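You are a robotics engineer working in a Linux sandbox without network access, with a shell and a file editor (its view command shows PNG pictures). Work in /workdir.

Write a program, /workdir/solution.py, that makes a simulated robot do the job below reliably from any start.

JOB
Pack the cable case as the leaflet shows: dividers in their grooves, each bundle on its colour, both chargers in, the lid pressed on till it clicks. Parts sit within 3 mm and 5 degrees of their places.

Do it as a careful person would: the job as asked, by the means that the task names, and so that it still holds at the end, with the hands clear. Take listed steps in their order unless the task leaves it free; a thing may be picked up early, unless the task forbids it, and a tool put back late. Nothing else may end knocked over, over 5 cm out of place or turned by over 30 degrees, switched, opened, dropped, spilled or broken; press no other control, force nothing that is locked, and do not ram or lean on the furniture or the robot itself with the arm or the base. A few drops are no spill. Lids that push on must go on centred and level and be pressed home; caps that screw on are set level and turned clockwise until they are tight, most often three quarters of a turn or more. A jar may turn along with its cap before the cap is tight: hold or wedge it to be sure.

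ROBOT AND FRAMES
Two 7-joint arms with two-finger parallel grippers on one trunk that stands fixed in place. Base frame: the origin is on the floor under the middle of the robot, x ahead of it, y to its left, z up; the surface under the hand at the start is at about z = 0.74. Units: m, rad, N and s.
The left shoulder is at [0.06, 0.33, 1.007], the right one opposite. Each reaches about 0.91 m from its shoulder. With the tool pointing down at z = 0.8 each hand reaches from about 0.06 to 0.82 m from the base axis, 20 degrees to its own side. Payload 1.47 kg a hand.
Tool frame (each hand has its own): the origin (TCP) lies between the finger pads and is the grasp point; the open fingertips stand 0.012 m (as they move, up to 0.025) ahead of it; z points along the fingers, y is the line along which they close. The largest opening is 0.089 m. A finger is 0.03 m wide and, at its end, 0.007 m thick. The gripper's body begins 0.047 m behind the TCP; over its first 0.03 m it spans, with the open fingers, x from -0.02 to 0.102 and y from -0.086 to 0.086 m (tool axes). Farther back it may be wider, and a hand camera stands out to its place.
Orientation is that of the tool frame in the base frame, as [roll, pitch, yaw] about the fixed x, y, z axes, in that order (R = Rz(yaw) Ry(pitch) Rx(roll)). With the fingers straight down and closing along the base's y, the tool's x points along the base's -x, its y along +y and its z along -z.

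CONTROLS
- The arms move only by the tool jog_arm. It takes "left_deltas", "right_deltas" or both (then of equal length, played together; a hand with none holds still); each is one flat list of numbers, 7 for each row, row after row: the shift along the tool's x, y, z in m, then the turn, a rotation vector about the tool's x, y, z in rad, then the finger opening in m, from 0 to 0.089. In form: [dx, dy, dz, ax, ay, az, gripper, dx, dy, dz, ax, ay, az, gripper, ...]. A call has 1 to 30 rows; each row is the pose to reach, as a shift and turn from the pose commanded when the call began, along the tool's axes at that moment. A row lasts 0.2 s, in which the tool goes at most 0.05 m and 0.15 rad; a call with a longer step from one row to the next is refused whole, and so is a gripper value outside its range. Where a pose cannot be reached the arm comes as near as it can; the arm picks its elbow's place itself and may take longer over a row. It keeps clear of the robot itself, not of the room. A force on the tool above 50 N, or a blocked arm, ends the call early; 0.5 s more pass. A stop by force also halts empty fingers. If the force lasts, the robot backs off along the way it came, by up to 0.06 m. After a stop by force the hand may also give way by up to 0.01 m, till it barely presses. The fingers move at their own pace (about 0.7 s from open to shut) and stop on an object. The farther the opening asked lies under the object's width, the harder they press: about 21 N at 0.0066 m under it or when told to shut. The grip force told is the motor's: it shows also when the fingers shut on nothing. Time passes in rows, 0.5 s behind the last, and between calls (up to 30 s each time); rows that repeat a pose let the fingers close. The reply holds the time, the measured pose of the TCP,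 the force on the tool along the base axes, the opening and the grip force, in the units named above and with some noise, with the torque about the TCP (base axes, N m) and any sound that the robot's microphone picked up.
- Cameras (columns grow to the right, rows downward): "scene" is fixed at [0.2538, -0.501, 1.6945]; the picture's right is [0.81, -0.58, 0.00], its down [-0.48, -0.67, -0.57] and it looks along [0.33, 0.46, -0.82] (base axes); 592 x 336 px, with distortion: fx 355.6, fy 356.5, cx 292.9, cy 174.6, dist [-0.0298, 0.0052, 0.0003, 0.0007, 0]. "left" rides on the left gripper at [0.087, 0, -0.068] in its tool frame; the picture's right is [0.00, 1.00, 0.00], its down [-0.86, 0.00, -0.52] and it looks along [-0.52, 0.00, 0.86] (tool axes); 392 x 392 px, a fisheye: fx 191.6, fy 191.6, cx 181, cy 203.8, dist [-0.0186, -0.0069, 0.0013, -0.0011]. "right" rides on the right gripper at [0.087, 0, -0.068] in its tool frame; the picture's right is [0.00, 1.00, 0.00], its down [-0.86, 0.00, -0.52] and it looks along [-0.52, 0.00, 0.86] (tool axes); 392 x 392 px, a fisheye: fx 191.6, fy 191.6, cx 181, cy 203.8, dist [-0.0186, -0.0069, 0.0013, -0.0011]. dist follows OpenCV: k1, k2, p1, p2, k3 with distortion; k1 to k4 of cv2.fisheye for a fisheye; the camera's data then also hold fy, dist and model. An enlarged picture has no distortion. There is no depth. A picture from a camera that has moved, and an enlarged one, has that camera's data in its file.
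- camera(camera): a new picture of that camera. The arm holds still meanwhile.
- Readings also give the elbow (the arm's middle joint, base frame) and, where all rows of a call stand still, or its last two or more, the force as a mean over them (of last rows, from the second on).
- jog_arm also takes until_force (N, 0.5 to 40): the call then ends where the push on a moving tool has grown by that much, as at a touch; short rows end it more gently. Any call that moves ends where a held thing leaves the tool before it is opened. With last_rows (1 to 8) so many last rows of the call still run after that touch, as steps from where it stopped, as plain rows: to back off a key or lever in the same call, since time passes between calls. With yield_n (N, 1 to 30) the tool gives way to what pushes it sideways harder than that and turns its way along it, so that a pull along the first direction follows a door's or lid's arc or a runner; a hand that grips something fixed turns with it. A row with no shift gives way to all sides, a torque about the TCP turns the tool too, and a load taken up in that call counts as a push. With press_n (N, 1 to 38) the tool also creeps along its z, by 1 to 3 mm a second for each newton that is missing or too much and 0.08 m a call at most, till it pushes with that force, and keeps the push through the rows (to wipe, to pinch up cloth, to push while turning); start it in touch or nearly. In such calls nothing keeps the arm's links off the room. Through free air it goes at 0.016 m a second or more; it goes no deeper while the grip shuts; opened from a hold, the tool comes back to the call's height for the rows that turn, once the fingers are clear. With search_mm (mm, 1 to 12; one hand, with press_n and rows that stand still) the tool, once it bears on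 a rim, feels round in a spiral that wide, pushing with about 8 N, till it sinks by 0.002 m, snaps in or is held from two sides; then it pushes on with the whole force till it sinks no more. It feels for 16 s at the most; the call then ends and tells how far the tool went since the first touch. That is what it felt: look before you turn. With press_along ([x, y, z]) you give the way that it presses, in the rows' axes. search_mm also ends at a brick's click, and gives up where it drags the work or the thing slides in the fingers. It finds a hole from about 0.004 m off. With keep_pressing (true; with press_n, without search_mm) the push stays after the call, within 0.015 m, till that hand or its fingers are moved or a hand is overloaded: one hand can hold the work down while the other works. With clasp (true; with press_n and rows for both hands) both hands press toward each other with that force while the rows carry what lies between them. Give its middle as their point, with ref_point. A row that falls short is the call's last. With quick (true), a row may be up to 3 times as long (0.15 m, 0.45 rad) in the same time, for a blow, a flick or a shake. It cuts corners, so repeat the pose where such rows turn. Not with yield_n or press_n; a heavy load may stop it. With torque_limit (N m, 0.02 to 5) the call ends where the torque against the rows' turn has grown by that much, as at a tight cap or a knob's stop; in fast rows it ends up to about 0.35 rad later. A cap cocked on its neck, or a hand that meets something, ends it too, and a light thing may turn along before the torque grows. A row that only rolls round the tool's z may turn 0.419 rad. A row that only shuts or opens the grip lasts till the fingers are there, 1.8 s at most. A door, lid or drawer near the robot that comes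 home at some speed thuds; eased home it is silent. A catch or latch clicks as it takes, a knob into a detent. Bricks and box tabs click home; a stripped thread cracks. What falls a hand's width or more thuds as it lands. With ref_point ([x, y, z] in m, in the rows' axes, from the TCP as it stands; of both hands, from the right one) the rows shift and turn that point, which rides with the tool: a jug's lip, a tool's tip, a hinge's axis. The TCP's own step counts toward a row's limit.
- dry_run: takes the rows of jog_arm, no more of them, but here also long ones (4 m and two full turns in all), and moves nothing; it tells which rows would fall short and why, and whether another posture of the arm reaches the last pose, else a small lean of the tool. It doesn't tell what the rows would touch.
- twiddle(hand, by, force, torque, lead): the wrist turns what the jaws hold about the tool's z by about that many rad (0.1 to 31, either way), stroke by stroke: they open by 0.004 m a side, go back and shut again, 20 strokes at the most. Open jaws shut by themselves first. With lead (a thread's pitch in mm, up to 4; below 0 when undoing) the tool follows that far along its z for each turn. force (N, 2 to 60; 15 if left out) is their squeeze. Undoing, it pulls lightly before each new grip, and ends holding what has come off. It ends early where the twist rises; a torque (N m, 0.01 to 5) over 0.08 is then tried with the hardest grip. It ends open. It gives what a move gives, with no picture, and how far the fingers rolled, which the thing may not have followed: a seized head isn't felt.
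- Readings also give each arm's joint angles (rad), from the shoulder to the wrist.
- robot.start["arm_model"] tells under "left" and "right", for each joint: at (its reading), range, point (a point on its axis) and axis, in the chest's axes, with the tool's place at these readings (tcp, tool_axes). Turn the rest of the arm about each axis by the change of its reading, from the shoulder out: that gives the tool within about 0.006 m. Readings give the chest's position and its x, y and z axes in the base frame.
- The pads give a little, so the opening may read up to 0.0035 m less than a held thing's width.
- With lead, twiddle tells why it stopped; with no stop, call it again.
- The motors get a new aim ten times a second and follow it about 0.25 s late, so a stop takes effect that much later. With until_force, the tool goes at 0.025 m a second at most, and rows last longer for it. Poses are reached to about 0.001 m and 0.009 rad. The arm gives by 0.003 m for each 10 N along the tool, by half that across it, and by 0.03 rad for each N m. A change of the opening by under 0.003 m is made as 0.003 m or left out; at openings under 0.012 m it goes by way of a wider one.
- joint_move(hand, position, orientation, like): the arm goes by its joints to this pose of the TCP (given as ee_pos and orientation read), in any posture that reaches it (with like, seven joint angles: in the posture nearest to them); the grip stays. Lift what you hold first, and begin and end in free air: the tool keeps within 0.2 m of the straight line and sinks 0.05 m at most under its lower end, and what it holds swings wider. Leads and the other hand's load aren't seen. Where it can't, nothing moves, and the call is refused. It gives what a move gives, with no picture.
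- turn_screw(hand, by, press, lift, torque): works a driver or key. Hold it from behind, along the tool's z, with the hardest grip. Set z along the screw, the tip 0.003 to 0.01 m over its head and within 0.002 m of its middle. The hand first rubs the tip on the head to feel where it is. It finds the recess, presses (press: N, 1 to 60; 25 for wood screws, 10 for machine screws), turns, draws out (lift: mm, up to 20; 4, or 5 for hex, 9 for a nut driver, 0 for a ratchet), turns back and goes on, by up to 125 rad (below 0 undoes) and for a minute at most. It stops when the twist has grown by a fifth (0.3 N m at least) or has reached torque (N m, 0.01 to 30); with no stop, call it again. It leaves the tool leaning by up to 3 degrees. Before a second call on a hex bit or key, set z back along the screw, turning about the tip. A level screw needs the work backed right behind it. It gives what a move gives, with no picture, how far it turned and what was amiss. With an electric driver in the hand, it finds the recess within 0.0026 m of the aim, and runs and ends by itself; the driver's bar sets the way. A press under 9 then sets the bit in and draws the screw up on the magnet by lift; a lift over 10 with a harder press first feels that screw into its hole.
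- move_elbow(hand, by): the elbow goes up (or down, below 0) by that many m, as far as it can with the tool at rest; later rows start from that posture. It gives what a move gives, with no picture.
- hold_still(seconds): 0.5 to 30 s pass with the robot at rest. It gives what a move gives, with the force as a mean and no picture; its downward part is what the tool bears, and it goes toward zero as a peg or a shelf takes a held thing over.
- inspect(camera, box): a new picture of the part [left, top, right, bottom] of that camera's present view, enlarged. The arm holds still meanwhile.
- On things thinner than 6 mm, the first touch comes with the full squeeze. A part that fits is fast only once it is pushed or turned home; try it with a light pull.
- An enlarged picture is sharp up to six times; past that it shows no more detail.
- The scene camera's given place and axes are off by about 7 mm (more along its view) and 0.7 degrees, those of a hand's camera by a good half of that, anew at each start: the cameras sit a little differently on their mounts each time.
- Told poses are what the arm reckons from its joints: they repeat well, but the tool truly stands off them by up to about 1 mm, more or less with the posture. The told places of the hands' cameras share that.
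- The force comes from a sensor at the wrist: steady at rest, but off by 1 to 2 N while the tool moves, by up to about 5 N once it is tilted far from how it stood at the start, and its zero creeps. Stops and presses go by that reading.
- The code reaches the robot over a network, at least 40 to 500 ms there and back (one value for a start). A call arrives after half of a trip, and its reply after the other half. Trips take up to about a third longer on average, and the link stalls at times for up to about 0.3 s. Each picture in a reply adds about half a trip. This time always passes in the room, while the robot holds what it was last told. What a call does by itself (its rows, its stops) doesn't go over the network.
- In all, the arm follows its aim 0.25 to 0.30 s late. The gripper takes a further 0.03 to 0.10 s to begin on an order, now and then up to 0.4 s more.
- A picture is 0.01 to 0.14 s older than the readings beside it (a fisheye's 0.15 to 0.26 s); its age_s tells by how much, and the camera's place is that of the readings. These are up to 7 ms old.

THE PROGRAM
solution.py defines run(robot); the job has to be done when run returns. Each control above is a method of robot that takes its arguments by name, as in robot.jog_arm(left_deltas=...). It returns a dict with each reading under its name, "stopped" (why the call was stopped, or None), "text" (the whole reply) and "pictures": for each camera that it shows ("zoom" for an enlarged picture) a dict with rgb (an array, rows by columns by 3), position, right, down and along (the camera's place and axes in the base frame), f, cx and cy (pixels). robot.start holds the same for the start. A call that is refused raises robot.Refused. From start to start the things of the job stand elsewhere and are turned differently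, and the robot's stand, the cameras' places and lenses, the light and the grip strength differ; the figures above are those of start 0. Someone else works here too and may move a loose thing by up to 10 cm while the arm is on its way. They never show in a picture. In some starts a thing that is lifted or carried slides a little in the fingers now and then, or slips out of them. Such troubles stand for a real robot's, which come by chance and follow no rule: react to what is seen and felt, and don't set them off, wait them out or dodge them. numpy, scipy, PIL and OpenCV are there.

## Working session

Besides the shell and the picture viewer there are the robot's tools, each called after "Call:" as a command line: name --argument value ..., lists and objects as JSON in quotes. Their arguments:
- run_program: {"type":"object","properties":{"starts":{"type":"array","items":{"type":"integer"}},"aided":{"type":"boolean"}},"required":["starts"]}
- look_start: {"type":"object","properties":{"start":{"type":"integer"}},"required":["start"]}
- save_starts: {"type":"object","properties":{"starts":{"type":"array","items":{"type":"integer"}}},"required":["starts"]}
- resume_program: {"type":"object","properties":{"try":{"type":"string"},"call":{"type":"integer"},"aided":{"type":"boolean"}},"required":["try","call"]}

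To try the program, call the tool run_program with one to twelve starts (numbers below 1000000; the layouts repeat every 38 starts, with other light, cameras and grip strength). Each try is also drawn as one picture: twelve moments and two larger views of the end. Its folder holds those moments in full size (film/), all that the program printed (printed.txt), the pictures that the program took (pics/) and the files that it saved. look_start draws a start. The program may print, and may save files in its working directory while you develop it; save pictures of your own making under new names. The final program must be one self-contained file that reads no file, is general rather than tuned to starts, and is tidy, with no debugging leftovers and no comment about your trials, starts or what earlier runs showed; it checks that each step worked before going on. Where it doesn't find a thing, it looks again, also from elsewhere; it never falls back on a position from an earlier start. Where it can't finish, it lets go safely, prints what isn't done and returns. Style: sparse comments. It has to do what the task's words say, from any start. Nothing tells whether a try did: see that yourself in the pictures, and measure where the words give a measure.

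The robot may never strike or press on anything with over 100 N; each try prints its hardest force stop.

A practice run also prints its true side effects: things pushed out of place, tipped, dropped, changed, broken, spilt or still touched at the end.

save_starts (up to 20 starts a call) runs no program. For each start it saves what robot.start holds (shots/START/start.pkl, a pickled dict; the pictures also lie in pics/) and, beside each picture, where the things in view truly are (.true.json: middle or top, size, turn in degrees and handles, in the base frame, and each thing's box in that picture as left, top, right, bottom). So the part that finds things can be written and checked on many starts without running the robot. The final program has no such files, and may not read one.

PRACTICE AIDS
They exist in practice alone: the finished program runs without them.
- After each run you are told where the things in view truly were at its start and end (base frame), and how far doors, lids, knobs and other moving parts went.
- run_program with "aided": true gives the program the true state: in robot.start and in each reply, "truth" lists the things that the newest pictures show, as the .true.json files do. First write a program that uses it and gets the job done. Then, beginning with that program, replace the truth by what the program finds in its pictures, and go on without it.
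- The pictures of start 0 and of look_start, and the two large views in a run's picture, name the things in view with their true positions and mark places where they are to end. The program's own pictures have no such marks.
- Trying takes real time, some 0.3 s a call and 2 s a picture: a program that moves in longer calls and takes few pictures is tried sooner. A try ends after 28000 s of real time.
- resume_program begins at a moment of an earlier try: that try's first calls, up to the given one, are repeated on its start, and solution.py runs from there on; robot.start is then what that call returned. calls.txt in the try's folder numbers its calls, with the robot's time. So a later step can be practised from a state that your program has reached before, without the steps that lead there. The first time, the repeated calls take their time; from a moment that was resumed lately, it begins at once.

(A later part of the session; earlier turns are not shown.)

Call:
run_program --starts '[3,15,35,6,27]' --aided true

```text
start 3: the program ran to its end; ended at 729 s after 521 calls; force stops 0; side effects: none; picture: runs/029_start3/film.png
truly, at the start (base frame, m): case divider middle [0.51, -0.34, 0.766], turned -90.0 degrees; case divider middle [0.546, -0.34, 0.766], turned -90.0 degrees; case divider middle [0.582, -0.34, 0.766], turned -90.0 degrees; case divider middle [0.618, -0.34, 0.766], turned -90.0 degrees; cable bundle middle [0.716, 0.221, 0.761], turned 3.0 degrees; cable bundle middle [0.705, 0.29, 0.761], turned -2.0 degrees; cable bundle middle [0.601, 0.319, 0.757], turned 73.0 degrees; cable bundle middle [0.523, 0.162, 0.761], turned 151.0 degrees; cable bundle middle [0.684, 0.152, 0.761], turned -4.0 degrees; travel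 charger middle [0.668, -0.272, 0.759], turned -103.0 degrees; travel charger middle [0.688, -0.403, 0.759], turned -94.0 degrees; case lid middle [0.718, -0.06, 0.762], turned -90.0 degrees; cable case middle [0.544, -0.06, 0.766], turned -90.0 degrees; green work board middle [0.628, -0.06, 0.75], turned -90.0 degrees
truly, at the end (base frame, m): case divider middle [0.647, 0.01, 0.767], turned 172.0 degrees; case divider middle [0.641, -0.036, 0.767], turned 172.0 degrees; case divider middle [0.629, -0.127, 0.767], turned 172.0 degrees; case divider middle [0.635, -0.081, 0.767], turned 172.0 degrees; cable bundle middle [0.649, 0.035, 0.765], turned -8.0 degrees; cable bundle middle [0.643, -0.012, 0.765], turned -7.0 degrees; cable bundle middle [0.637, -0.057, 0.765], turned -6.0 degrees; cable bundle middle [0.63, -0.102, 0.765], turned -6.0 degrees; cable bundle middle [0.625, -0.148, 0.765], turned -6.0 degrees; travel charger middle [0.668, -0.274, 0.759], turned -99.0 degrees; travel charger middle [0.587, -0.203, 0.763], turned -97.0 degrees; case lid middle [0.781, -0.063, 0.762], turned -98.0 degrees; cable case middle [0.633, -0.092, 0.766], turned -98.0 degrees; green work board middle [0.628, -0.06, 0.75], turned -90.0 degrees; amenity leaflet middle [0.933, -0.264, 0.873], turned -95.0 degrees; blue flannel middle [0.757, -0.54, 0.762], its own corners [[0.772, -0.57, 0.743], [0.748, -0.655, 0.752], [0.817, -0.602, 0.743], [0.736, -0.447, 0.745]], 26% lying open
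  # slid 235 cable bundle [-9. -8.  6.] tilt 27 op 0.0116
  # slid 236 cable bundle [-13.  -1.   7.] tilt 33 op 0.0116
  # slid 244 cable bundle [-4.  6.  2.] tilt 36 op 0.0112
  # slid 245 cable bundle [ 6.  1. -2.] tilt 29 op 0.0112
lay_bundle: the bundle was not seen in the fingers
  # at 247
  # slid 298 cable bundle [ 3. -3. -3.] tilt 15 op 0.0116
seat_charger: the fingers met something
  # at 464
seat_charger: the fingers met something
  # at 482
seat_charger: the fingers met something
  # at 500
seat_charger: the fingers met something
  # at 518
GAVE UP the fingers met something
probes 1a1b1b1a111111
10: bun(-2,2,0,0,t0) bun(-2,2,0,2,t0)

start 15: the program ran to its end; ended at 964 s after 540 calls; force stops 0; side effects: am leaflet was pushed out of place; picture: runs/029_start15/film.png
truly, at the start (base frame, m): case divider middle [0.51, -0.34, 0.766], turned -90.0 degrees; case divider middle [0.546, -0.34, 0.766], turned -90.0 degrees; case divider middle [0.582, -0.34, 0.766], turned -90.0 degrees; case divider middle [0.618, -0.34, 0.766], turned -90.0 degrees; cable bundle middle [0.564, 0.317, 0.76], turned -172.0 degrees; cable bundle middle [0.701, 0.324, 0.758], turned -140.0 degrees; cable bundle middle [0.556, 0.26, 0.761], turned 6.0 degrees; cable bundle middle [0.561, 0.175, 0.761], turned -5.0 degrees; cable bundle middle [0.721, 0.183, 0.761], turned 125.0 degrees; travel charger middle [0.716, -0.277, 0.759], turned 176.0 degrees; travel charger middle [0.701, -0.387, 0.759], turned 33.0 degrees; case lid middle [0.718, -0.06, 0.762], turned -90.0 degrees; cable case middle [0.544, -0.06, 0.766], turned -90.0 degrees; green work board middle [0.628, -0.06, 0.75], turned -90.0 degrees
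truly, at the end (base frame, m): case divider middle [0.66, 0.056, 0.767], turned -180.0 degrees; case divider middle [0.66, 0.01, 0.767], turned -180.0 degrees; case divider middle [0.66, -0.082, 0.767], turned -180.0 degrees; case divider middle [0.66, -0.036, 0.767], turned -180.0 degrees; cable bundle middle [0.565, 0.317, 0.76], turned -172.0 degrees; cable bundle middle [0.4, -0.057, 0.753], turned 86.0 degrees; cable bundle middle [0.661, -0.014, 0.765], turned 3.0 degrees; cable bundle middle [0.66, -0.058, 0.765], turned 1.0 degrees; cable bundle middle [0.659, -0.104, 0.765], turned 0.0 degrees; travel charger middle [0.716, -0.277, 0.759], turned 176.0 degrees; travel charger middle [0.701, -0.387, 0.759], turned 33.0 degrees; case lid middle [0.803, -0.058, 0.762], turned -90.0 degrees; green work board middle [0.628, -0.06, 0.75], turned -90.0 degrees; cable case middle [0.659, -0.047, 0.766], turned -90.0 degrees
  # slid 205 cable bundle [ 3. -4. -5.] tilt 15 op 0.0116
  # slid 344 cable bundle [-17. -11.  10.] tilt 44 op 0.012
  # slid 345 cable bundle [-43.  -2.  -3.] tilt 83 op 0.0124
lay_bundle: the right arm fell short
  # at 345
  # slid 389 cable bundle [-0. -6. -1.] tilt 21 op 0.012
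  # slid 390 cable bundle [-4. -0.  5.] tilt 15 op 0.0116
  # slid 402 cable bundle [ 0. 12.  0.] tilt 7 op 0.0116
  # slid 404 cable bundle [ 4. -1. -4.] tilt 1 op 0.0116
lay_bundle: it did not go in
  # at 411
lay_bundle: it did not go in
  # at 472
lay_bundle: it did not go in
  # at 532
GAVE UP it did not go in
probes 1a1a1a1a111
7: bun(2,-1,0,3,t0)

start 35: the program ran to its end; ended at 197 s after 123 calls; force stops 0; side effects: none; picture: runs/029_start35/film.png
truly, at the start (base frame, m): case divider middle [0.51, -0.09, 0.766], turned -90.0 degrees; case divider middle [0.546, -0.09, 0.766], turned -90.0 degrees; case divider middle [0.582, -0.09, 0.766], turned -90.0 degrees; case divider middle [0.618, -0.09, 0.766], turned -90.0 degrees; cable bundle middle [0.716, 0.471, 0.761], turned 3.0 degrees; cable bundle middle [0.654, 0.564, 0.758], turned -38.0 degrees; cable bundle middle [0.519, 0.575, 0.757], turned -149.0 degrees; cable bundle middle [0.563, 0.389, 0.761], turned -6.0 degrees; cable bundle middle [0.716, 0.402, 0.761], turned 0.0 degrees; travel charger middle [0.758, -0.063, 0.759], turned 37.0 degrees; travel charger middle [0.684, -0.145, 0.759], turned 134.0 degrees; case lid middle [0.718, 0.19, 0.762], turned -90.0 degrees; cable case middle [0.545, 0.19, 0.766], turned -90.0 degrees; orange t-shirt middle [0.537, -0.335, 0.767], its own corners (two of the hem, then the upper outer ends) [[0.528, -0.374, 0.746], [0.546, -0.388, 0.745], [0.628, -0.342, 0.746], [0.458, -0.431, 0.745]], the middle of its top edge [0.489, -0.331, 0.745], 25% lying open; laundry basket middle [0.55, -0.342, 0.76], turned -90.0 degrees; green work board middle [0.628, 0.19, 0.75], turned -90.0 degrees
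truly, at the end (base frame, m): case divider middle [0.547, 0.293, 0.767], turned 180.0 degrees; case divider middle [0.547, 0.247, 0.767], turned 180.0 degrees; case divider middle [0.582, -0.09, 0.767], turned -90.0 degrees; case divider middle [0.621, 0.001, 0.761], turned -110.0 degrees; cable bundle middle [0.716, 0.471, 0.761], turned 3.0 degrees; cable bundle middle [0.654, 0.564, 0.758], turned -38.0 degrees; cable bundle middle [0.519, 0.575, 0.757], turned -149.0 degrees; cable bundle middle [0.563, 0.389, 0.761], turned -6.0 degrees; cable bundle middle [0.716, 0.402, 0.761], turned 0.0 degrees; travel charger middle [0.758, -0.063, 0.759], turned 37.0 degrees; travel charger middle [0.684, -0.145, 0.759], turned 134.0 degrees; case lid middle [0.718, 0.19, 0.762], turned -90.0 degrees; cable case middle [0.546, 0.19, 0.766], turned -90.0 degrees; green work board middle [0.628, 0.19, 0.75], turned -90.0 degrees; amenity leaflet middle [0.914, -0.005, 0.873], turned -90.0 degrees; blue flannel middle [0.757, -0.29, 0.762], its own corners [[0.772, -0.32, 0.743], [0.748, -0.405, 0.752], [0.817, -0.352, 0.743], [0.736, -0.197, 0.745]], 26% lying open
  # 120 stopped (right hand): the held thing left the tool; the commanded pose is now the measured
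  # slid 120 case divider [-44.  33.  68.] tilt 90 op 0.0
set_divider: the right arm stopped (right hand): the held thing left the tool; the commanded pose is now the measured one
  # at 120
GAVE UP the right arm fell short
probes 1a1b
2:

start 6: the program ran to its end; ended at 958 s after 528 calls; force stops 0; side effects: none; picture: runs/029_start6/film.png
truly, at the start (base frame, m): case divider middle [0.56, -0.24, 0.766], turned -90.0 degrees; case divider middle [0.596, -0.24, 0.766], turned -90.0 degrees; case divider middle [0.632, -0.24, 0.766], turned -90.0 degrees; case divider middle [0.668, -0.24, 0.766], turned -90.0 degrees; cable bundle middle [0.766, 0.321, 0.761], turned 3.0 degrees; cable bundle middle [0.784, 0.395, 0.761], turned -149.0 degrees; cable bundle middle [0.678, 0.428, 0.757], turned -83.0 degrees; cable bundle middle [0.634, 0.269, 0.761], turned -88.0 degrees; cable bundle middle [0.766, 0.252, 0.761], turned 0.0 degrees; travel charger middle [0.736, -0.171, 0.759], turned 84.0 degrees; travel charger middle [0.809, -0.276, 0.759], turned 0.0 degrees; case lid middle [0.768, 0.04, 0.762], turned -90.0 degrees; cable case middle [0.595, 0.04, 0.766], turned -90.0 degrees; orange t-shirt middle [0.587, -0.485, 0.767], its own corners (two of the hem, then the upper outer ends) [[0.578, -0.524, 0.746], [0.596, -0.538, 0.745], [0.678, -0.492, 0.746], [0.508, -0.581, 0.745]], the middle of its top edge [0.538, -0.481, 0.745], 25% lying open; laundry basket middle [0.6, -0.492, 0.76], turned -90.0 degrees
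truly, at the end (base frame, m): case divider middle [0.596, 0.143, 0.767], turned 180.0 degrees; case divider middle [0.596, 0.052, 0.767], turned 180.0 degrees; case divider middle [0.596, 0.006, 0.767], turned 180.0 degrees; case divider middle [0.596, 0.098, 0.767], turned 180.0 degrees; cable bundle middle [0.597, 0.167, 0.765], turned -2.0 degrees; cable bundle middle [0.598, 0.121, 0.765], turned 1.0 degrees; cable bundle middle [0.595, 0.075, 0.765], turned 1.0 degrees; cable bundle middle [0.599, 0.031, 0.765], turned 0.0 degrees; cable bundle middle [0.594, -0.015, 0.765], turned -2.0 degrees; travel charger middle [0.565, -0.075, 0.763], turned -90.0 degrees; travel charger middle [0.627, -0.076, 0.763], turned 90.0 degrees; case lid middle [0.768, 0.039, 0.762], turned -91.0 degrees; green work board middle [0.678, 0.04, 0.75], turned -90.0 degrees; cable case middle [0.596, 0.041, 0.766], turned -90.0 degrees; amenity leaflet middle [0.964, -0.155, 0.873], turned -90.0 degrees; cable case leaflet middle [0.964, 0.285, 0.873], turned -90.0 degrees
  # slid 212 cable bundle [ 2. -1. -4.] tilt 0 op 0.0131
close_lid: the grip read 0.0184 m
  # at 476
close_lid: the grip read 0.0184 m
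  # at 488
close_lid: the lid was not seen in the fingers
  # at 503
close_lid: the lid was not seen in the fingers
  # at 522
GAVE UP the lid was not seen in the fingers
probes 1a1a1a1a1311113
11: bun(3,2,0,0,t0)!! bun(-2,2,0,-2,t0)

start 27: the program ran to its end; ended at 843 s after 592 calls; force stops 0; side effects: none; picture: runs/029_start27/film.png
truly, at the start (base frame, m): case divider middle [0.56, -0.29, 0.766], turned -90.0 degrees; case divider middle [0.596, -0.29, 0.766], turned -90.0 degrees; case divider middle [0.632, -0.29, 0.766], turned -90.0 degrees; case divider middle [0.668, -0.29, 0.766], turned -90.0 degrees; cable bundle middle [0.766, 0.271, 0.761], turned 3.0 degrees; cable bundle middle [0.702, 0.368, 0.758], turned -89.0 degrees; cable bundle middle [0.606, 0.31, 0.761], turned 6.0 degrees; cable bundle middle [0.611, 0.225, 0.761], turned -5.0 degrees; cable bundle middle [0.824, 0.372, 0.758], turned -85.0 degrees; travel charger middle [0.716, -0.247, 0.759], turned -78.0 degrees; travel charger middle [0.811, -0.291, 0.759], turned 111.0 degrees; case lid middle [0.768, -0.01, 0.762], turned -90.0 degrees; cable case middle [0.594, -0.01, 0.766], turned -90.0 degrees; green work board middle [0.678, -0.01, 0.75], turned -90.0 degrees; orange t-shirt middle [0.587, -0.535, 0.767], its own corners (two of the hem, then the upper outer ends) [[0.578, -0.574, 0.746], [0.596, -0.588, 0.745], [0.678, -0.542, 0.746], [0.508, -0.631, 0.745]], the middle of its top edge [0.538, -0.531, 0.745], 25% lying open
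truly, at the end (base frame, m): case divider middle [0.669, 0.086, 0.767], turned 180.0 degrees; case divider middle [0.669, 0.04, 0.767], turned 180.0 degrees; case divider middle [0.669, -0.007, 0.767], turned 180.0 degrees; case divider middle [0.669, -0.052, 0.767], turned 180.0 degrees; cable bundle middle [0.669, 0.11, 0.765], turned -1.0 degrees; cable bundle middle [0.671, 0.061, 0.765], turned 1.0 degrees; cable bundle middle [0.669, 0.016, 0.765], turned 2.0 degrees; cable bundle middle [0.67, -0.028, 0.765], turned 1.0 degrees; cable bundle middle [0.669, -0.074, 0.765], turned 1.0 degrees; travel charger middle [0.637, -0.134, 0.763], turned -90.0 degrees; travel charger middle [0.7, -0.134, 0.763], turned 90.0 degrees; case lid middle [0.812, -0.01, 0.762], turned -90.0 degrees; cable case leaflet middle [0.977, 0.238, 0.873], turned -87.0 degrees; orange t-shirt middle [0.587, -0.535, 0.767], its own corners (two of the hem, then the upper outer ends) [[0.578, -0.574, 0.746], [0.596, -0.588, 0.745], [0.678, -0.542, 0.746], [0.508, -0.631, 0.745]], the middle of its top edge [0.538, -0.531, 0.745], 25% lying open; laundry basket middle [0.6, -0.542, 0.76], turned -90.0 degrees
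  # slid 337 cable bundle [-3. -6.  1.] tilt 11 op 0.0115
  # slid 352 cable bundle [ 3.  3. -2.] tilt 6 op 0.0115
close_lid: the lid was not found
  # at 487
close_lid: the lid was not found
  # at 521
close_lid: the lid was not found
  # at 555
close_lid: the lid was not found
  # at 589
GAVE UP the lid was not found
probes 1a1a1a1a1311111
1: lid(0,0,-29,0,t0)!!
```

```bash
cd /workdir && ls && ls src dev && wc -l src/*.py && cat build.sh && cat src/a_core.py src/m_arm.py
```

```text
build.sh
dev
lay.py
lay2.py
pics
runs
shots
solution.py
src
start0
dev:
c1.py
e1.py
e10.py
e11.py
e2.py
e3.py
e4.py
e5.py
e6.py
e7.py
e8.py
e9.py
geo.pkl
geo.py
kin.py
leaf.py
load.py
mont.py
rec.py
run.py
t_case.py
tr.sh
util.py
x1.py
x2.py
x3.py
xlib.py

src:
a_core.py
b_case.py
c_divider.py
d_bundle.py
e_charger.py
f_lid.py
m_arm.py
p_job.py
q_pack.py
  362 src/a_core.py
   97 src/b_case.py
   42 src/c_divider.py
   73 src/d_bundle.py
   48 src/e_charger.py
   20 src/f_lid.py
  186 src/m_arm.py
  226 src/p_job.py
  273 src/q_pack.py
 1327 total
#!/bin/bash
cd /workdir; cat src/*.py "$@" > solution.py; python3 -c "import ast;ast.parse(open('solution.py').read())"; wc -l solution.py
"""Packs the cable case: dividers, cable bundles, chargers, lid."""

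import itertools
from dataclasses import dataclass

import cv2
import numpy as np
from scipy.ndimage import binary_fill_holes, gaussian_filter1d
from scipy.spatial.transform import Rotation
from scipy.stats import theilslopes

cv2.setNumThreads(1)

MM = 0.001
DEG = np.pi / 180
TABLE = 0.74
CRUISE = TABLE + 0.125
LYING = (3 * MM, 3 * MM, 0.5 * MM, 0.001, 0.001, 0.03)
inv = np.linalg.inv
norm = np.linalg.norm


class Setback(Exception):
    """A step did not work; it may be tried again."""


# Poses are 4 x 4 matrices.


def shift(x=0.0, y=0.0, z=0.0):
    pose = np.eye(4)
    pose[:3, 3] = x, y, z
    return pose


def turn(x=0.0, y=0.0, z=0.0):
    pose = np.eye(4)
    pose[:3, :3] = cv2.Rodrigues(np.array([x, y, z], float))[0]
    return pose


def frame(origin, axes):
    pose = shift(*origin)
    pose[:3, :3] = Rotation.from_matrix(np.transpose(axes)).as_matrix()
    return pose


def step(change):
    return shift(*change[:3]) @ turn(*change[3:])


def change_of(pose):
    return np.r_[pose[:3, 3], Rotation.from_matrix(pose[:3, :3]).as_rotvec()]


def apply(pose, points):
    return np.asarray(points, float) @ pose[:3, :3].T + pose[:3, 3]


def place_of(pose):
    return pose[:3, 3].copy()


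def yaw_of(pose):
    return np.arctan2(pose[1, 0], pose[0, 0])


def distance(pose, other):
    return norm(place_of(pose) - place_of(other))


def tilt_of(pose):
    return np.arccos(np.clip(pose[2, 2], -1, 1))


def level(position, yaw):
    return shift(*position) @ turn(z=yaw)


def raised(pose, height):
    return shift(z=height) @ pose


def aloft(pose):
    return raised(pose, max(CRUISE - pose[2, 3], 0))


def wrap(angle):
    return (angle + np.pi) % (2 * np.pi) - np.pi


def corners(low, high):
    return np.array(list(itertools.product(*zip(low, high))), float)


def hand(yaw, lean=0.0, roll=0.0):
    """Fingers down, camera towards yaw; lean swings the fingers towards the camera's side."""
    return turn(z=yaw) @ turn(x=np.pi + roll) @ turn(y=lean)


def finger_length(opening):
    return 0.025 - 0.013 * (max(opening - 0.008, 0) / 0.081) ** 2.6


def pinch(spot, yaw=0.0, lean=0.0, roll=0.0, width=0.0):
    """The tool's pose with the fingertips over a spot and their lowest corner level with it."""
    return spot @ shift(z=0.015 * abs(np.sin(lean))) @ hand(yaw, lean, roll) @ shift(z=-finger_length(width))


def between(start, end, part):
    change = change_of(inv(start) @ end)
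    return start @ step(part * change)


# Pictures.


class View:
    """A picture from a hand's camera, which rides at mount on the tool."""

    def __init__(self, picture, tool, opening, mount):
        self.rgb = cv2.GaussianBlur(picture["rgb"].astype(np.float32), (0, 0), 0.7)
        self.focal = np.array([picture["f"], picture.get("fy", picture["f"])])
        self.centre = np.array([picture["cx"], picture["cy"]]) - 0.5
        self.model, self.dist = picture.get("model"), np.array(picture.get("dist", []), float)
        self.camera, self.tool, self.opening = tool @ mount, tool, opening

    @property
    def eye(self):
        return self.camera[:3, 3]

    def project(self, points):
        local = (np.asarray(points) - self.eye) @ self.camera[:3, :3]
        side, depth = local[..., :2], local[..., 2:]
        if self.model == "fisheye":
            radius = norm(side, axis=-1, keepdims=True) + 1e-9
            angle = np.arctan2(radius, depth)
            side = side / radius * angle * np.polyval([*self.dist[::-1], 1], np.minimum(angle, 1.3) ** 2)
        else:
            side = side / np.maximum(depth, 1e-3)
        return side * self.focal + self.centre

    def pixel_size(self, point):
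        return norm(point - self.eye) / self.focal[0]

    def sees(self, points):
        pixels = self.project(points)
        seen = ((pixels > 2) & (pixels < np.array(self.rgb.shape[1::-1]) - 3)).all(-1)
        if self.model == "fisheye":
            seen &= norm(pixels - self.centre, axis=-1) < 0.98 * self.focal[0]
        if self.tool is None:
            return seen
        eye, local = apply(inv(self.tool), self.eye), apply(inv(self.tool), points)
        half = self.opening / 2
        for x in np.linspace(-0.016, 0.016, 5):
            part = (eye[0] - x) / np.maximum(eye[0] - local[..., 0], 1e-6)
            y = np.abs(eye[1] + part * (local[..., 1] - eye[1]))
            z = eye[2] + part * (local[..., 2] - eye[2])
            inner = half - MM - np.clip(-0.02 - z, 0, 1) * 1.5
            outer = half + 0.0155 + np.clip(0.006 - z, 0, 1) * 1.1
            finger = (z < finger_length(self.opening) + MM) & (y > inner) & (y < outer)
            seen &= ~((part < 1) & (finger | (z < -0.04)))
        return seen

    def sample(self, pixels):
        pixels = np.ascontiguousarray(pixels, np.float32)
        return cv2.remap(self.rgb, pixels, None, cv2.INTER_LINEAR, borderMode=cv2.BORDER_REPLICATE)


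class Chart:
    """A view redrawn on the xy plane of a pose, with rows along x and columns along y."""

    def __init__(self, view, pose, half_x, half_y, pitch):
        self.view, self.pose, self.pitch = view, pose, pitch
        self.x, self.y = np.meshgrid(
            np.arange(-half_x, half_x, pitch), np.arange(-half_y, half_y, pitch), indexing="ij"
        )
        self.points = apply(pose, np.dstack([self.x, self.y, 0 * self.x]))
        self.seen = view.sees(self.points)
        self.rgb = view.sample(view.project(self.points))

    def clean(self, mask, close=0.0, open_=0.0):
        mask = (mask & self.seen).astype(np.uint8)
        for operation, width in ((cv2.MORPH_CLOSE, close), (cv2.MORPH_OPEN, open_)):
            size = 2 * round(width / self.pitch / 2) + 1
            mask = cv2.morphologyEx(mask, operation, cv2.getStructuringElement(cv2.MORPH_ELLIPSE, (size, size)))
        return mask > 0

    def blobs(self, mask, least_area):
        count, labels, stats, _ = cv2.connectedComponentsWithStats(mask.astype(np.uint8))
        areas = stats[:, cv2.CC_STAT_AREA] * self.pitch**2
        return [labels == k for k in sorted(range(1, count), key=lambda k: -areas[k]) if areas[k] >= least_area]

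    def box(self, blob):
        """The smallest box round a blob: its pose (x along the long side), length and width."""
        flat = np.c_[self.x[blob], self.y[blob]].astype(np.float32) / np.float32(MM)
        (x, y), (length, width), angle = cv2.minAreaRect(flat)
        if length < width:
            length, width, angle = width, length, angle + 90
        return self.pose @ level((x * MM, y * MM, 0), angle * DEG), length * MM, width * MM

    def within(self, pose, half_x, half_y):
        local = np.abs(apply(inv(pose), self.points))
        return (local[..., 0] < half_x) & (local[..., 1] < half_y)

    def middle(self, mask):
        return self.points[mask].mean(0)

    def average(self, image, x, y, length, width):
        """For each cell, the image's mean over a box whose middle lies (x, y) from it."""
        size = max(1, round(width / self.pitch)) | 1, max(1, round(length / self.pitch)) | 1
        move = np.float32([[1, 0, -y / self.pitch], [0, 1, -x / self.pitch]])
        return cv2.warpAffine(cv2.blur(np.float32(image), size), move, image.shape[::-1], borderMode=cv2.BORDER_REPLICATE)


def at_height(view, points, height):
    """Where the lines of sight through the points pass a height."""
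    return view.eye + (points - view.eye) * (height - view.eye[2]) / (points[..., 2:] - view.eye[2])


def crossing(views, points):
    """Where the lines of sight through the points meet, and by how much they miss each other."""
    sights = [(point - view.eye) / norm(point - view.eye) for view, point in zip(views, points)]
    across = [np.eye(3) - np.outer(sight, sight) for sight in sights]
    point = np.linalg.solve(sum(across), sum(a @ view.eye for a, view in zip(across, views)))
    return point, sum(norm(a @ (point - view.eye)) for a, view in zip(across, views))


# Fitting a thing's edges to pictures. An edge point holds its place, its direction and the
# colour weights whose sum rises towards the left of that direction.


def edge(start, end, weights, spacing=4 * MM):
    start, end = np.array(start, float), np.array(end, float)
    length = norm(end - start)
    count = max(1, round(length / spacing))
    points = start + np.outer((np.arange(count) + 0.5) / count, end - start)
    return np.c_[points, np.tile(np.r_[(end - start) / length, weights], (count, 1))]


def loop(points, weights, spacing=4 * MM):
    return np.vstack([edge(a, b, weights, spacing) for a, b in zip(points, np.roll(points, -1, 0))])


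def rectangle(x0, x1, y0, y1, z):
    return np.array([(x0, y0, z), (x1, y0, z), (x1, y1, z), (x0, y1, z)], float)


def silhouette(view, pose, vertices, weights, spacing):
    pixels = view.project(apply(pose, vertices)).astype(np.float32)
    order = cv2.convexHull(pixels, clockwise=True, returnPoints=False)[:, 0]
    hull = vertices[order]
    sides = [(a, b) for a, b in zip(hull, np.roll(hull, -1, 0)) if norm(b - a) > 0.6 * spacing]
    return np.vstack([edge(a, b, weights, spacing) for a, b in sides])


def edge_pixels(view, pose, edges):
    pixels = view.project(apply(pose, edges[:, :3]))
    along = view.project(apply(pose, edges[:, :3] + MM * edges[:, 3:6])) - pixels
    along /= norm(along, axis=1, keepdims=True) + 1e-9
    return pixels, along, np.c_[along[:, 1], -along[:, 0]]


def match_edges(view, pose, edges, reach):
    """For each edge point: the pixel where the picture shows it, its normal and whether it was found."""
    pixels, along, normal = edge_pixels(view, pose, edges)
    span = max(reach / view.pixel_size(place_of(pose)), 2.0)
    offsets = np.arange(-span - 1.5, span + 1.51, 0.5)
    line = pixels[:, None] + offsets[None, :, None] * normal[:, None]
    colours = np.mean([view.sample(line + t * along[:, None]) for t in (-2, 0, 2)], axis=0)
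    slope = 2 * gaussian_filter1d((colours * edges[:, None, 6:]).sum(2), 1.2, axis=1, order=1)
    slope /= 0.5 * (colours.mean(2) + view.rgb.mean())
    best = 2 + np.argmax((slope * np.exp(-0.5 * (offsets / span) ** 2))[:, 2:-2], axis=1)
    rows = np.arange(len(best))
    best += np.argmax([slope[rows, best + k] for k in (-1, 0, 1)], axis=0) - 1
    before, peak, after = (slope[rows, best + k] for k in (-1, 0, 1))
    found = (peak > 0.015) & (peak >= before) & (peak >= after)
    fraction = np.clip(0.5 * (before - after) / (before - 2 * peak + after - 1e-9), -1, 1)
    return pixels + normal * (offsets[best] + 0.5 * fraction)[:, None], normal, found


def visible_edges(view, pose, outline):
    edges = outline(view, pose)
    return edges[view.sees(apply(pose, edges[:, :3]))]


def slide_to_edges(view, pose, outline, reach, swing, pitch):
    """The shift and yaw, on a grid, at which the outline meets the most contrast."""
    edges = visible_edges(view, pose, outline)
    if len(edges) < 8:
        return pose
    blur = max(0.6 * pitch / view.pixel_size(place_of(pose)), 0.7)
    smooth = cv2.GaussianBlur(np.log(view.rgb + 12), (0, 0), blur)
    lever = norm(edges[:, :2], axis=1).max()
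    grid = np.arange(-round(reach / pitch), round(reach / pitch) + 1) * pitch
    shifts = np.array([(x, y, 0) for x in grid for y in grid]) @ pose[:3, :3].T
    best = -np.inf, pose
    for yaw in np.arange(-round(swing * lever / pitch), round(swing * lever / pitch) + 1) * pitch / lever:
        turned = pose @ turn(z=yaw)
        normal = edge_pixels(view, turned, edges)[2] * blur
        pixels = view.project(apply(turned, edges[:, :3])[None] + shifts[:, None])
        inner, outer = (cv2.remap(smooth, np.float32(pixels + s * normal), None, cv2.INTER_LINEAR,
                                  borderMode=cv2.BORDER_REPLICATE) for s in (1, -1))
        score = np.tanh(4 * ((inner - outer) * edges[:, 6:]).sum(2)).sum(1)
        if score.max() > best[0]:
            best = score.max(), shift(*shifts[score.argmax()]) @ turned
    return best[1]


def fit(views, pose, outline, spread, reaches, mount_spread=None):
    """Refines a pose, and with mount_spread the camera's mount, on the edges in the views.

    spread is the expected error of each of the pose's six freedoms. Returns the pose, the
    mount's correction and the share of the edge points that were met.
    """
    prior = np.r_[spread, mount_spread or ()] + 1e-7
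    state = np.zeros(len(prior))
    cameras = [view.camera for view in views]

    def adopt(state):
        mount = step(state[6:]) if mount_spread else np.eye(4)
        for view, camera in zip(views, cameras):
            view.camera = camera @ mount
        return pose @ step(state[:6]), mount

    def misses(state):
        now = adopt(state)[0]
        return np.concatenate([
            ((view.project(apply(now, points)) - pixels) * normal).sum(1) * view.pixel_size(place_of(now))
            for view, points, pixels, normal in matches
        ])

    for reach in reaches:
        now, matches, total = adopt(state)[0], [], 0
        for view in views:
            edges = visible_edges(view, now, outline)
            total += len(edges)
            if len(edges):
                pixels, normal, found = match_edges(view, now, edges, reach)
                matches.append((view, edges[found, :3], pixels[found], normal[found]))
        if sum(len(match[1]) for match in matches) < 6:
            return (*adopt(0 * state), 0.0)
        miss = misses(state)
        slopes = np.array([(misses(state + d) - miss) / 1e-5 for d in 1e-5 * np.eye(len(state))]).T * prior
        move = np.zeros(len(state))
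        for scale in np.geomspace(reach, max(reach / 5, 0.2 * MM), 6):
            weight = 1 / (1 + ((miss + slopes @ move) / scale) ** 2) ** 1.5 / (0.6 * MM) ** 2
            normal_matrix = slopes.T * weight @ slopes + np.eye(len(state))
            move = -np.linalg.solve(normal_matrix, slopes.T * weight @ miss + state / prior)
        state = state + move * prior
    tolerance = max(0.5 * MM, 0.7 * views[0].pixel_size(place_of(pose)))
    share = (np.abs(misses(state)) < tolerance).sum() / total
    return (*adopt(state), share)


def refine(view, pose, outline, reach, spread, least_share):
    """A thing's pose within reach of a guess, or None."""
    if reach > 3 * MM:
        lever = np.abs(outline(view, pose)[:, :2]).max()
        pose = slide_to_edges(view, pose, outline, reach, min(0.7 * reach / lever, 0.2), max(reach / 7, MM))
    pose, _, share = fit([view], pose, outline, spread, np.array([3, 2, 1.5, 1, 0.8]) * MM)
    return pose if share > least_share else None


# The arms.

SCATTER = np.array([0.7 * MM] * 3 + [0.0055] * 3)
HAND_HULL = np.vstack([
    corners((-0.015, -0.035, 0.0), (0.015, 0.035, 0.02)),
    corners((-0.02, -0.086, -0.077), (0.04, 0.086, -0.047)),
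    corners((0.04, -0.035, -0.09), (0.11, 0.035, -0.047)),
    corners((-0.06, -0.06, -0.27), (0.06, 0.06, -0.15)),
])


def eased(rows):
    """The parts of a way that sets out and ends gently, at no more than 1 / rows a row."""
    even = np.linspace(0, 1, int(1.35 * rows) + 2)[1:]
    return even - 0.3 * np.sin(2 * np.pi * even) / (2 * np.pi)


class Arm:
    def __init__(self, robot, side, has_room):
        self.robot, self.side, self.has_room = robot, side, has_room
        start, model = robot.start, robot.start["arm_model"][side]
        chest = frame(start["chest position"], start["chest axes"])
        self.model_angles, self.limits = np.array(model["at"]), np.array(model["range"])
        self.model_points = apply(chest, model["point"])
        self.model_axes = np.array([chest[:3, :3] @ axis / norm(axis) for axis in model["axis"]])
        self.model_tool = chest @ frame(model["tcp"], model["tool_axes"])
        self.shoulder = self.model_points[0]
        self.note(start)
        self.aim, self.gap = self.tool, min(self.opening, 0.089)
        self.picture = start["pictures"][side]
        camera = frame(self.picture["position"], [self.picture[axis] for axis in ("right", "down", "along")])
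        self.mount = self.told_mount = inv(self.tool) @ camera
        self.height = TABLE + 8 * MM
        self.home = shift(self.shoulder[0] + 0.27, self.shoulder[1], TABLE + 0.24) @ hand(0)

    def note(self, reply):
        self.reply = reply
        self.tool = shift(*reply[self.side + "_ee_pos"])
        self.tool[:3, :3] = Rotation.from_euler("xyz", reply[self.side + "_orientation"]).as_matrix()
        self.opening, self.squeeze = reply[self.side + "_opening"], reply[self.side + "_grip_force"]
        self.angles, self.support = np.array(reply[self.side + "_joint angles"]), reply[self.side + "_force"][2]

    def bearing(self, pose):
        x, y, _ = place_of(pose) - self.shoulder
        return np.arctan2(y, x)

    def links(self, angles):
        """The tool's pose at these joint angles, a point on each joint's axis and the axes."""
        moved, points, axes = np.eye(4), [], []
        for point, axis, angle in zip(self.model_points, self.model_axes, angles - self.model_angles):
            points.append(apply(moved, point))
            axes.append(moved[:3, :3] @ axis)
            moved = moved @ shift(*point) @ turn(*axis * angle) @ shift(*-point)
        return moved @ self.model_tool, np.array(points), np.array(axes)

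    def is_clear(self, angles):
        tool, points, axes = self.links(angles)
        return self.has_room(np.vstack([apply(tool, HAND_HULL), points[3] + np.outer((-0.135, 0.135), axes[3])]))

    def posture(self, pose):
        """Joint angles, with the elbow up, that reach a pose with room to spare, or None."""
        sense, bearing = np.sign(self.model_axes[0, 2]), self.bearing(pose)
        twist = wrap(np.arctan2(pose[0, 1], -pose[1, 1]) - bearing)
        angles, free = np.array([sense * bearing, 0.5, 0, 1.6, 0, 1.0, -sense * twist]), [0, 1, 3, 4, 5, 6]
        for _ in range(25):
            tool, points, axes = self.links(angles)
            spin = cv2.Rodrigues(pose[:3, :3] @ tool[:3, :3].T)[0][:, 0]
            error = np.r_[place_of(pose) - place_of(tool), 0.3 * spin]
            if norm(error) < 1e-4:
                roomy = ((angles > self.limits[:, 0] + 0.08) & (angles < self.limits[:, 1] - 0.08)).all()
                return angles if roomy and 0.55 < angles[3] < 3.0 and self.is_clear(angles) else None
            slopes = np.r_[np.cross(axes, place_of(tool) - points).T, 0.3 * axes.T][:, free]
            change = np.linalg.solve(slopes.T @ slopes + 1e-4 * np.eye(6), slopes.T @ error)
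            angles[free] += change / max(1, np.abs(change).max() / 0.4)
        return None

    def reaches(self, *poses, spare=0.0):
        """Whether the arm can come down to each of the poses from its travelling height."""
        for pose in poses:
            pose = shift(spare * np.cos(self.bearing(pose)), spare * np.sin(self.bearing(pose))) @ pose
            low = self.posture(pose)
            high = None if low is None else self.posture(aloft(pose))
            if high is None or np.abs(high - low).max() > 1.0:
                return False
        return True

    def follow(self, poses, **options):
        """Plays poses as rows. Returns whether the arm got through without a stop."""
        for first in range(0, len(poses), 21):
            part = poses[first:first + 21]
            rows = [np.r_[change_of(inv(self.aim) @ pose), self.gap] for pose in part]
            self.note(self.robot.jog_arm(**{self.side + "_deltas": np.ravel(rows).tolist()}, **options))
            if self.reply["stopped"]:
                line = [between(a, b, k / 8) for a, b in zip([self.aim, *part], part) for k in range(9)]
                on_line = "row's line" in self.reply["stopped"]
                self.aim = min(line, key=lambda pose: distance(pose, self.tool)) if on_line else self.tool
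                return False
            self.aim = part[-1]
            if not options and distance(self.aim, self.tool) > 6 * MM:
                self.aim = self.tool
                return False
        return True

    def play(self, poses):
        """Plays poses in free air and comes to rest."""
        if not self.follow([*poses, poses[-1]]):
            raise Setback(f"the {self.side} arm {self.reply['stopped'] or 'fell short'}")
        error = change_of(inv(self.aim) @ self.tool)
        self.aim = self.aim @ step(error - np.clip(error, -SCATTER, SCATTER))

    def move(self, *goals, pace=0.04):
        poses = [self.aim]
        for goal in goals:
            start, turning = poses[-1], norm(change_of(inv(poses[-1]) @ goal)[3:])
            poses += [between(start, goal, part) for part in eased(max(distance(start, goal) / pace, turning / 0.13))]
        self.play(poses[1:])

    def swing(self, goal):
        """Goes by the joints to a pose in free air, with the elbow up."""
        if (angles := self.posture(goal)) is None:
            raise Setback(f"the {self.side} arm has no way there")
        try:
            self.note(self.robot.joint_move(hand=self.side, position=place_of(goal).tolist(), like=angles.tolist(),
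                                            orientation=Rotation.from_matrix(goal[:3, :3]).as_euler("xyz").tolist()))
        except self.robot.Refused:
            change, mismatch = angles - self.angles, inv(self.links(self.angles)[0]) @ self.aim
            parts = eased(np.abs(change) @ (20, 20, 20, 15, 8, 8, 8))
            return self.play([self.links(self.angles + part * change)[0] @ between(mismatch, np.eye(4), part) for part in parts])
        self.aim = goal
        if self.reply["stopped"] or distance(goal, self.tool) > 4 * MM:
            self.aim = self.tool
            raise Setback(f"the {self.side} arm {self.reply['stopped'] or 'fell short'}")

    def travel(self, goal):
        """Goes up to a safe height, across and down; where the way is not clear it leads through half reach."""
        def drawn_in(pose):
            return shift(*self.shoulder[:2], CRUISE + 0.05) @ turn(z=self.bearing(pose)) @ shift(0.48) @ hand(0)

        change = change_of(inv(self.aim) @ goal)
        if norm((place_of(goal) - place_of(self.aim))[:2]) < 0.02 and norm(change[3:]) < 0.2:
            return self.move(goal)
        if self.aim[2, 3] < CRUISE - 0.005:
            self.move(aloft(self.aim))
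        if (angles := self.posture(aloft(goal))) is not None:
            way = np.linspace(self.angles, angles, 12)[1:-1]
            if not all(self.is_clear(part) and self.links(part)[0][2, 3] > CRUISE - 0.025 for part in way):
                self.swing(drawn_in(self.aim))
                self.swing(drawn_in(goal))
        self.swing(aloft(goal))
        return self.move(goal)

    def feel(self, goal, force=3.0, pace=1.2 * MM):
        """Goes slowly towards a goal. Returns whether it got there without touching."""
        turning = norm(change_of(inv(self.aim) @ goal)[3:])
        count = int(max(distance(goal, self.aim), 0.07 * turning) / pace) + 1
        return self.follow([between(self.aim, goal, (k + 1) / count) for k in range(count)], until_force=force)

    def grip(self, gap):
        self.gap = gap
        self.follow([self.aim])

    def rise(self, height, pace=0.015):
        self.move(raised(self.aim, height), pace=pace)

    def view(self, picture):
        return View(picture, self.tool, self.opening, self.mount)

    def look(self, point=None, radius=0.0):
        """A picture from the hand; with a point, an enlarged one of the ball round it."""
        if point is not None:
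            wide = self.view(self.picture)
            middle = wide.project(point)
            half = max(radius / wide.pixel_size(point), 32)
            size = wide.rgb.shape[1::-1]
            box = np.r_[np.maximum(middle - half, 0), np.minimum(middle + half, size)].round().astype(int)
            if half < 130 and (box[2:] - box[:2]).min() > 30:
                return self.view(self.robot.inspect(camera=self.side, box=box.tolist())["pictures"]["zoom"])
        return self.view(self.robot.camera(camera=self.side)["pictures"][self.side])

    def vantage(self, point, away, lean):
        """The tool's pose from which the camera has a point in the free middle of its picture."""
        facing = hand(self.bearing(shift(*point)), lean)
        camera = facing @ self.mount
        return shift(*point - away * camera[:3, :3] @ (0, -0.33, 0.94) - place_of(camera)) @ facing
```

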